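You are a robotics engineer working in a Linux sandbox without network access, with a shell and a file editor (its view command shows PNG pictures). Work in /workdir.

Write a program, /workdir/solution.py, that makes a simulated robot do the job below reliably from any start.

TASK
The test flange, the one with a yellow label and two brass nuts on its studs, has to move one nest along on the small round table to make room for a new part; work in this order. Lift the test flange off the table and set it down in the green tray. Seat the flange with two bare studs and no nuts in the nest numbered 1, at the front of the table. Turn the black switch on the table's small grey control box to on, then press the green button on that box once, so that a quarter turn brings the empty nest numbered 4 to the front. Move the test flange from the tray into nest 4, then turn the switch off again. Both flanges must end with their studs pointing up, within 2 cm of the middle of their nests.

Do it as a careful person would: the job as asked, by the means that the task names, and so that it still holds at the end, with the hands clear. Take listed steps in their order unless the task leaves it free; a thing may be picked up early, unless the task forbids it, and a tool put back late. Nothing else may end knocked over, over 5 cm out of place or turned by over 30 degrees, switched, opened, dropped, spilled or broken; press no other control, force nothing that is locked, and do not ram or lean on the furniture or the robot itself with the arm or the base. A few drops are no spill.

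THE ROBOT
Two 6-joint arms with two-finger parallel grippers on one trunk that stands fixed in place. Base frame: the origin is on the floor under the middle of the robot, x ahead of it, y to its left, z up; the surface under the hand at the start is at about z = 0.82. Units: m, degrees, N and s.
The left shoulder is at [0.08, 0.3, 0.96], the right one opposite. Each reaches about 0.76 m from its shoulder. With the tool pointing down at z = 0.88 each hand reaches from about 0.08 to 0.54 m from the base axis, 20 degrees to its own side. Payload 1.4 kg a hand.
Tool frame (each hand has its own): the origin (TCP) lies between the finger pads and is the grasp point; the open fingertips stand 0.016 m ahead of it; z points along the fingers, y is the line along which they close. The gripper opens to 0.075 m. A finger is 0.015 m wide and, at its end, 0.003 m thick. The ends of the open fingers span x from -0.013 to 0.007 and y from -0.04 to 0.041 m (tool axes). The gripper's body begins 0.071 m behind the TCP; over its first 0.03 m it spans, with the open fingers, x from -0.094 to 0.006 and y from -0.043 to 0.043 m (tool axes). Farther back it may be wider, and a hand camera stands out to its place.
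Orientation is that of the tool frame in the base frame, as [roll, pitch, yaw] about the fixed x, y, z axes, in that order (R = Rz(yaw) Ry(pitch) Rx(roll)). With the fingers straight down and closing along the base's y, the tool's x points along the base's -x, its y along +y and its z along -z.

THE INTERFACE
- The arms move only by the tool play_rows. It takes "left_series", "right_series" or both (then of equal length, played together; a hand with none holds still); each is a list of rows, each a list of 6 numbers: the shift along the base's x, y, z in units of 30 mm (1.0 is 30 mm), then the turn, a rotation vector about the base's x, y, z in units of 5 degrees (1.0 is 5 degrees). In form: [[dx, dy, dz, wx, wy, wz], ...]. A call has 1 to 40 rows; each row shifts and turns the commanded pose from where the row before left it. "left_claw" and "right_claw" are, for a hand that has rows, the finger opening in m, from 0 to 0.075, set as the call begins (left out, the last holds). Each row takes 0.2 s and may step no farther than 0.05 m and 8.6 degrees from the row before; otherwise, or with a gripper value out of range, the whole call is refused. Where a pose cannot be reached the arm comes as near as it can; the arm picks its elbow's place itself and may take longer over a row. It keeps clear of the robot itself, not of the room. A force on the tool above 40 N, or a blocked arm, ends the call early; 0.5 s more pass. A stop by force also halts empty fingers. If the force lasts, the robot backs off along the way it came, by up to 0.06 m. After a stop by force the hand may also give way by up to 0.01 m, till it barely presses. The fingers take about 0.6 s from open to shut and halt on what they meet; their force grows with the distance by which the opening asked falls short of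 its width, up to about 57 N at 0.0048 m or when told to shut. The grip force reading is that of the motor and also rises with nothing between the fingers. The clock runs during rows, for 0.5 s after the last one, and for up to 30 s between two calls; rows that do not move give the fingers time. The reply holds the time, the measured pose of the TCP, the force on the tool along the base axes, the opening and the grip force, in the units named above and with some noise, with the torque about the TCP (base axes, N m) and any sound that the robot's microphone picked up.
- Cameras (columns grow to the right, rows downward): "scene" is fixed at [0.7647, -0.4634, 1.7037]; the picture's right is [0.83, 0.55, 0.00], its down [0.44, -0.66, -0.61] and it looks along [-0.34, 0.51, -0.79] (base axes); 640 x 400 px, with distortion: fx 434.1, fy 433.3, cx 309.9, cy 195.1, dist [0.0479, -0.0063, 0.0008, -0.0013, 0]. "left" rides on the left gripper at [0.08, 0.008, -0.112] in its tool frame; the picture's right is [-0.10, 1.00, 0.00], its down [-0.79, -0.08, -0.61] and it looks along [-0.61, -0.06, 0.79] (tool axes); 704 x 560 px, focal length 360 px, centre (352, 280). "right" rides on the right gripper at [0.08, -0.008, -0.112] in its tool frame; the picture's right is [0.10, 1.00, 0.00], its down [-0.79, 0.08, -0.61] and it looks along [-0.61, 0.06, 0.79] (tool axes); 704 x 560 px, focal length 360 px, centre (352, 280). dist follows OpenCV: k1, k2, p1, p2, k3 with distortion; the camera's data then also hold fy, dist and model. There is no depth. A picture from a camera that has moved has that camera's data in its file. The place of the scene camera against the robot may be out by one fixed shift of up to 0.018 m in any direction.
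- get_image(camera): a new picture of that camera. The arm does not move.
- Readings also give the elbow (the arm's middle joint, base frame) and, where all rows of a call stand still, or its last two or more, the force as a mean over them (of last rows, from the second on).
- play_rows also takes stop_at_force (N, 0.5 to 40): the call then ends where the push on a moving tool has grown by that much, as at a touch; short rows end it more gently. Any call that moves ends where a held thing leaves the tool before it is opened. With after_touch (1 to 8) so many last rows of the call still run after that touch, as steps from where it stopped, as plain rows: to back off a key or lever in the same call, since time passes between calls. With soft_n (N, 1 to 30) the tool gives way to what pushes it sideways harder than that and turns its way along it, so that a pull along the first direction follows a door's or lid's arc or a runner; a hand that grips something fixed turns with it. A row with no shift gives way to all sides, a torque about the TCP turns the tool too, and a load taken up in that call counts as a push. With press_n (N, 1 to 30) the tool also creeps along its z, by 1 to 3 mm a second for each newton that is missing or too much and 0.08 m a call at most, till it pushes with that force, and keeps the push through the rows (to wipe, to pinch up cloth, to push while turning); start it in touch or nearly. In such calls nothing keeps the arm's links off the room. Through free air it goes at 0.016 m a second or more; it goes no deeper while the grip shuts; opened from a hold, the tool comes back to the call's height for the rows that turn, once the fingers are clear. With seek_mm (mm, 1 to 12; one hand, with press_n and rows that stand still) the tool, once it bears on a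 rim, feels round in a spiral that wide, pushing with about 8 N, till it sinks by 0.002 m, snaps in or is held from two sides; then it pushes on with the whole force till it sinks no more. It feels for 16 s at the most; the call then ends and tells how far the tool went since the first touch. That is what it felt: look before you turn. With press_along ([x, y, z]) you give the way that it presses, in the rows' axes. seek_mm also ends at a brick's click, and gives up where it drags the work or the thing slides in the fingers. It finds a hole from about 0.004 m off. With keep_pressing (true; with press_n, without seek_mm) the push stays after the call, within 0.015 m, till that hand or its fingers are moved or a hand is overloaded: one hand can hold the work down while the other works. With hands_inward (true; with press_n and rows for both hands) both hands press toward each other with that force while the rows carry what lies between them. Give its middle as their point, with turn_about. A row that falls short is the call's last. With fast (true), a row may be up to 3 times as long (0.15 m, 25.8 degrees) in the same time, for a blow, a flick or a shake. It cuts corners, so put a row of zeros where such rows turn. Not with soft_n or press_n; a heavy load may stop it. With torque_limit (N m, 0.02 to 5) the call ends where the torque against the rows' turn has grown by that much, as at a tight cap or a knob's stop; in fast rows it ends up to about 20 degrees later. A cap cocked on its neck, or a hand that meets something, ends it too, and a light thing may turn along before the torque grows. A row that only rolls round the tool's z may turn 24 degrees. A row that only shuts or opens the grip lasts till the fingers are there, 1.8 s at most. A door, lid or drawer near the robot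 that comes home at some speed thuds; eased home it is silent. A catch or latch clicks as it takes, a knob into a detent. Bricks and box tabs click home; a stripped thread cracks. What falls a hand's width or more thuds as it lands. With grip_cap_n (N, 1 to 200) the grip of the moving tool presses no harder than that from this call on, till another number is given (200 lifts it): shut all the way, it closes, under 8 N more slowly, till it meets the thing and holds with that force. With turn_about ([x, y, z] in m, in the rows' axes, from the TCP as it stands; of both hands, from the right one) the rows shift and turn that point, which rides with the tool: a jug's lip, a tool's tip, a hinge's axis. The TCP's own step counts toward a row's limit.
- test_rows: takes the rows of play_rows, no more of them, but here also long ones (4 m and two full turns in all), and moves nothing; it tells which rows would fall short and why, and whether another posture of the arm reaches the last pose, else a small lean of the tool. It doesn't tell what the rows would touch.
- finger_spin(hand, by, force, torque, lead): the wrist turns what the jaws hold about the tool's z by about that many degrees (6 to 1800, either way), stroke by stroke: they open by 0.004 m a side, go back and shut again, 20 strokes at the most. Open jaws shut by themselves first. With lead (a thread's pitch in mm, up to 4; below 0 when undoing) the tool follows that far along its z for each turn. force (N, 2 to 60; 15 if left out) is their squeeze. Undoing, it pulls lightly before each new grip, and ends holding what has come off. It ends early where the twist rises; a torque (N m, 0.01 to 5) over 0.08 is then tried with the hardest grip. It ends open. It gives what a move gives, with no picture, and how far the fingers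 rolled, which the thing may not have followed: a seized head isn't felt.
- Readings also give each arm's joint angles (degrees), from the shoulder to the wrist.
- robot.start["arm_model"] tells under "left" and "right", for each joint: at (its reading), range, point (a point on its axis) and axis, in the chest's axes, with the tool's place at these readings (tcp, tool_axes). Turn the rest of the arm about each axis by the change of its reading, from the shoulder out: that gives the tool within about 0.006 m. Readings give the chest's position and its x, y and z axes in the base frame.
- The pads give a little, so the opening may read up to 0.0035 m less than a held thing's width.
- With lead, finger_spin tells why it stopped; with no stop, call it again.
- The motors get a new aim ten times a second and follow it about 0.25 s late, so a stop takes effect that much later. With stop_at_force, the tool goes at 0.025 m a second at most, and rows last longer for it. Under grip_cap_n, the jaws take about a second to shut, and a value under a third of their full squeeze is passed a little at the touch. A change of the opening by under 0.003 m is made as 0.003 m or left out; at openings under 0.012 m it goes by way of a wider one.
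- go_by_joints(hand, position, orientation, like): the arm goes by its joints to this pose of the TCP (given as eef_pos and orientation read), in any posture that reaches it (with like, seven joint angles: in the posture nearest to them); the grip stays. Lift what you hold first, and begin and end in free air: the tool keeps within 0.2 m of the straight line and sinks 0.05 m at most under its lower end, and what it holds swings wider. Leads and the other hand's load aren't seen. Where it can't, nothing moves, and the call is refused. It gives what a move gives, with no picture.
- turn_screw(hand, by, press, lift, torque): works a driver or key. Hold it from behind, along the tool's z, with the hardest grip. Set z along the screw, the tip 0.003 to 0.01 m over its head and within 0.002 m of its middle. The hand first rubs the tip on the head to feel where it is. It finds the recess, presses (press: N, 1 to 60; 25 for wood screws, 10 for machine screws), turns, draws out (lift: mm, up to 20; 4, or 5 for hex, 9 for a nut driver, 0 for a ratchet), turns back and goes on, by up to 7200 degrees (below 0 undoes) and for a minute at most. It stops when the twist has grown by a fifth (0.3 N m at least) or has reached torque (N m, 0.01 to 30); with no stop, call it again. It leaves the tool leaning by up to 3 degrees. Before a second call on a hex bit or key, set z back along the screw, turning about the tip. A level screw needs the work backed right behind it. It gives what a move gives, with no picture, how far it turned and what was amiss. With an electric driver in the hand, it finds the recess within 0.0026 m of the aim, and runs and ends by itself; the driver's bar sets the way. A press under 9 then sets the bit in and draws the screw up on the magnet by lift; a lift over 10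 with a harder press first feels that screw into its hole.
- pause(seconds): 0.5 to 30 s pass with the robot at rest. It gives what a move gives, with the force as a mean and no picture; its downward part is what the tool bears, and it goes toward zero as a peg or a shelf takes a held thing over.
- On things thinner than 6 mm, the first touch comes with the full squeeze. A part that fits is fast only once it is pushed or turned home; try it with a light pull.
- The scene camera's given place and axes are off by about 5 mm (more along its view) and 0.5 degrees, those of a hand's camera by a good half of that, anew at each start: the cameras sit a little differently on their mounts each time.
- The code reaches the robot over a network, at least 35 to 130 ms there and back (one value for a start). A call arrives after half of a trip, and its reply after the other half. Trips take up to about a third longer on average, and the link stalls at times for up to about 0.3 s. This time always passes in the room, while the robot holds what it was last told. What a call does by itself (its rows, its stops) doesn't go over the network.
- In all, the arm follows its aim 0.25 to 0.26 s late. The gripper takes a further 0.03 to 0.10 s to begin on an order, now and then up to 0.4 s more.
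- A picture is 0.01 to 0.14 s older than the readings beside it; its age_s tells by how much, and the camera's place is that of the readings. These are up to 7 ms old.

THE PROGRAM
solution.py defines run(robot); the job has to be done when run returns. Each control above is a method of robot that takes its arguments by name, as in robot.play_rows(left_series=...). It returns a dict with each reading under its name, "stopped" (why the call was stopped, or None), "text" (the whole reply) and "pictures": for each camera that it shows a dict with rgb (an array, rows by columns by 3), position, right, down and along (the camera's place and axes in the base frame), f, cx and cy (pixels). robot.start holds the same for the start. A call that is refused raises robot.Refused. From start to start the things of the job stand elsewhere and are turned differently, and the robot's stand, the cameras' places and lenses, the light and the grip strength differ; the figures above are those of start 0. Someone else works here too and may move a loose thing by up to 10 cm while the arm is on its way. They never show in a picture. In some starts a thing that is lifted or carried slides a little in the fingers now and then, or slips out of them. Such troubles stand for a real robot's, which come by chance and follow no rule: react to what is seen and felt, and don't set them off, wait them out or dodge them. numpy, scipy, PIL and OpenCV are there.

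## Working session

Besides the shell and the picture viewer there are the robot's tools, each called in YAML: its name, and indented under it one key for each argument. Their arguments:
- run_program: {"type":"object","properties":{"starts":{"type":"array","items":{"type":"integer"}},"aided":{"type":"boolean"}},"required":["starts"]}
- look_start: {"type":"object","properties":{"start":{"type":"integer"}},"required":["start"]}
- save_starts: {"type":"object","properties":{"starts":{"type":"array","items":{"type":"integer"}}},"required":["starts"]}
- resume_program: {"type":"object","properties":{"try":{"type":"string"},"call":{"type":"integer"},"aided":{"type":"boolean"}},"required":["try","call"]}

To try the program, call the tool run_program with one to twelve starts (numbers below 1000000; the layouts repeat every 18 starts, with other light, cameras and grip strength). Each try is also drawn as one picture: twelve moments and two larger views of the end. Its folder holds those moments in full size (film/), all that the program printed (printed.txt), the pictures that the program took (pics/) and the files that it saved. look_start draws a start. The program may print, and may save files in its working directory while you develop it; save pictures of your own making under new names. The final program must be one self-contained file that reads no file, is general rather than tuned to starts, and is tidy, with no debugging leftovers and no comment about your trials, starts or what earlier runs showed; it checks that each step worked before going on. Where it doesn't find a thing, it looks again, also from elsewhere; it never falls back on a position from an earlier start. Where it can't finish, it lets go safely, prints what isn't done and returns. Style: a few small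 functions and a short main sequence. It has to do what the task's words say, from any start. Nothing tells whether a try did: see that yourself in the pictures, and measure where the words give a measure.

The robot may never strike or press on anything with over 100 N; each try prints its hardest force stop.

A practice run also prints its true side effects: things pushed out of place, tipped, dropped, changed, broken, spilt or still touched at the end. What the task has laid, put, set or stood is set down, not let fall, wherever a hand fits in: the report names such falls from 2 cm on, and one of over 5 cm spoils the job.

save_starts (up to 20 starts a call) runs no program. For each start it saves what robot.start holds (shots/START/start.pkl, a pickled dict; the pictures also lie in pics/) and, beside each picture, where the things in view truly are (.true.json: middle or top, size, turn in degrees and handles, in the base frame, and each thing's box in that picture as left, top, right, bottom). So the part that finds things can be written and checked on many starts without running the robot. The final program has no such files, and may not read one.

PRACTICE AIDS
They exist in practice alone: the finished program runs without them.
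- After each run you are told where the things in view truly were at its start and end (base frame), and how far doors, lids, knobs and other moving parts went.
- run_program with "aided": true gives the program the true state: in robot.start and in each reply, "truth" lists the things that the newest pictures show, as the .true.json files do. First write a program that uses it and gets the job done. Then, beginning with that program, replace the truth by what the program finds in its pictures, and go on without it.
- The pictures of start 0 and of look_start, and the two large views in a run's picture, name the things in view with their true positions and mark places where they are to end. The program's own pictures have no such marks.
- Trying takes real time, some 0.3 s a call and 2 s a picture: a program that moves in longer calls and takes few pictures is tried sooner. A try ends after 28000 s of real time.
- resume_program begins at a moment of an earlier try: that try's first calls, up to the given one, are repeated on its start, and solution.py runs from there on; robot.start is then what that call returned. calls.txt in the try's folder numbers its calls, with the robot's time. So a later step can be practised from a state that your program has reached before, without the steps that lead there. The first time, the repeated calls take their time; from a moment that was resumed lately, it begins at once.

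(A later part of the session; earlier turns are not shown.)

View /workdir/v/a.png

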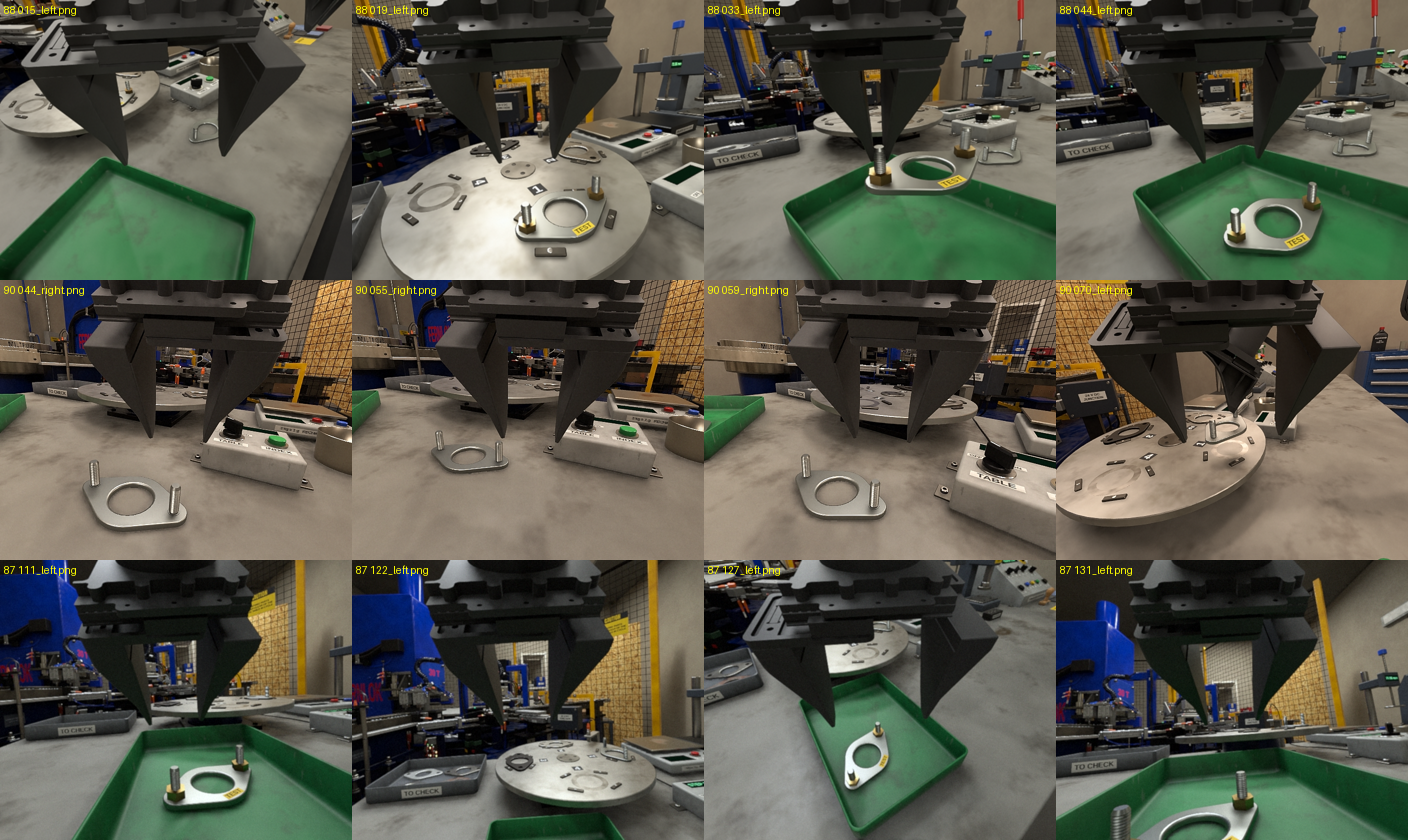

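```bash
cd /workdir/runs; for d in 011_*; do echo "$d: $(cat $d/printed.txt | cut -c1-220 | tr '\n' '|')"; done; grep -h "NOTE\|Stopped\|TRUE" 012_start46/log.txt | cut -c1-170 | head -20; cmp ../solution.py 019_start97/solution.py && echo "solution.py is the file that was run"
```

```text
011_start36: 
011_start37: 
011_start38: 
011_start39: 
011_start40: 
011_start41: 
011_start42: 
011_start43: 
011_start44: 
011_start45: 
011_start46: Stopped: the bare flange lies out of the hand's reach. Not done: bare flange into nest 1, switch on, quarter turn, test flange into nest 4, switch off, last check of both flanges.|
011_start47: 
Stopped: the bare flange lies out of the hand's reach. Not done: bare flange into nest 1, switch on, quarter turn, test flange into nest 4, switch off, last check of both
solution.py is the file that was run
```

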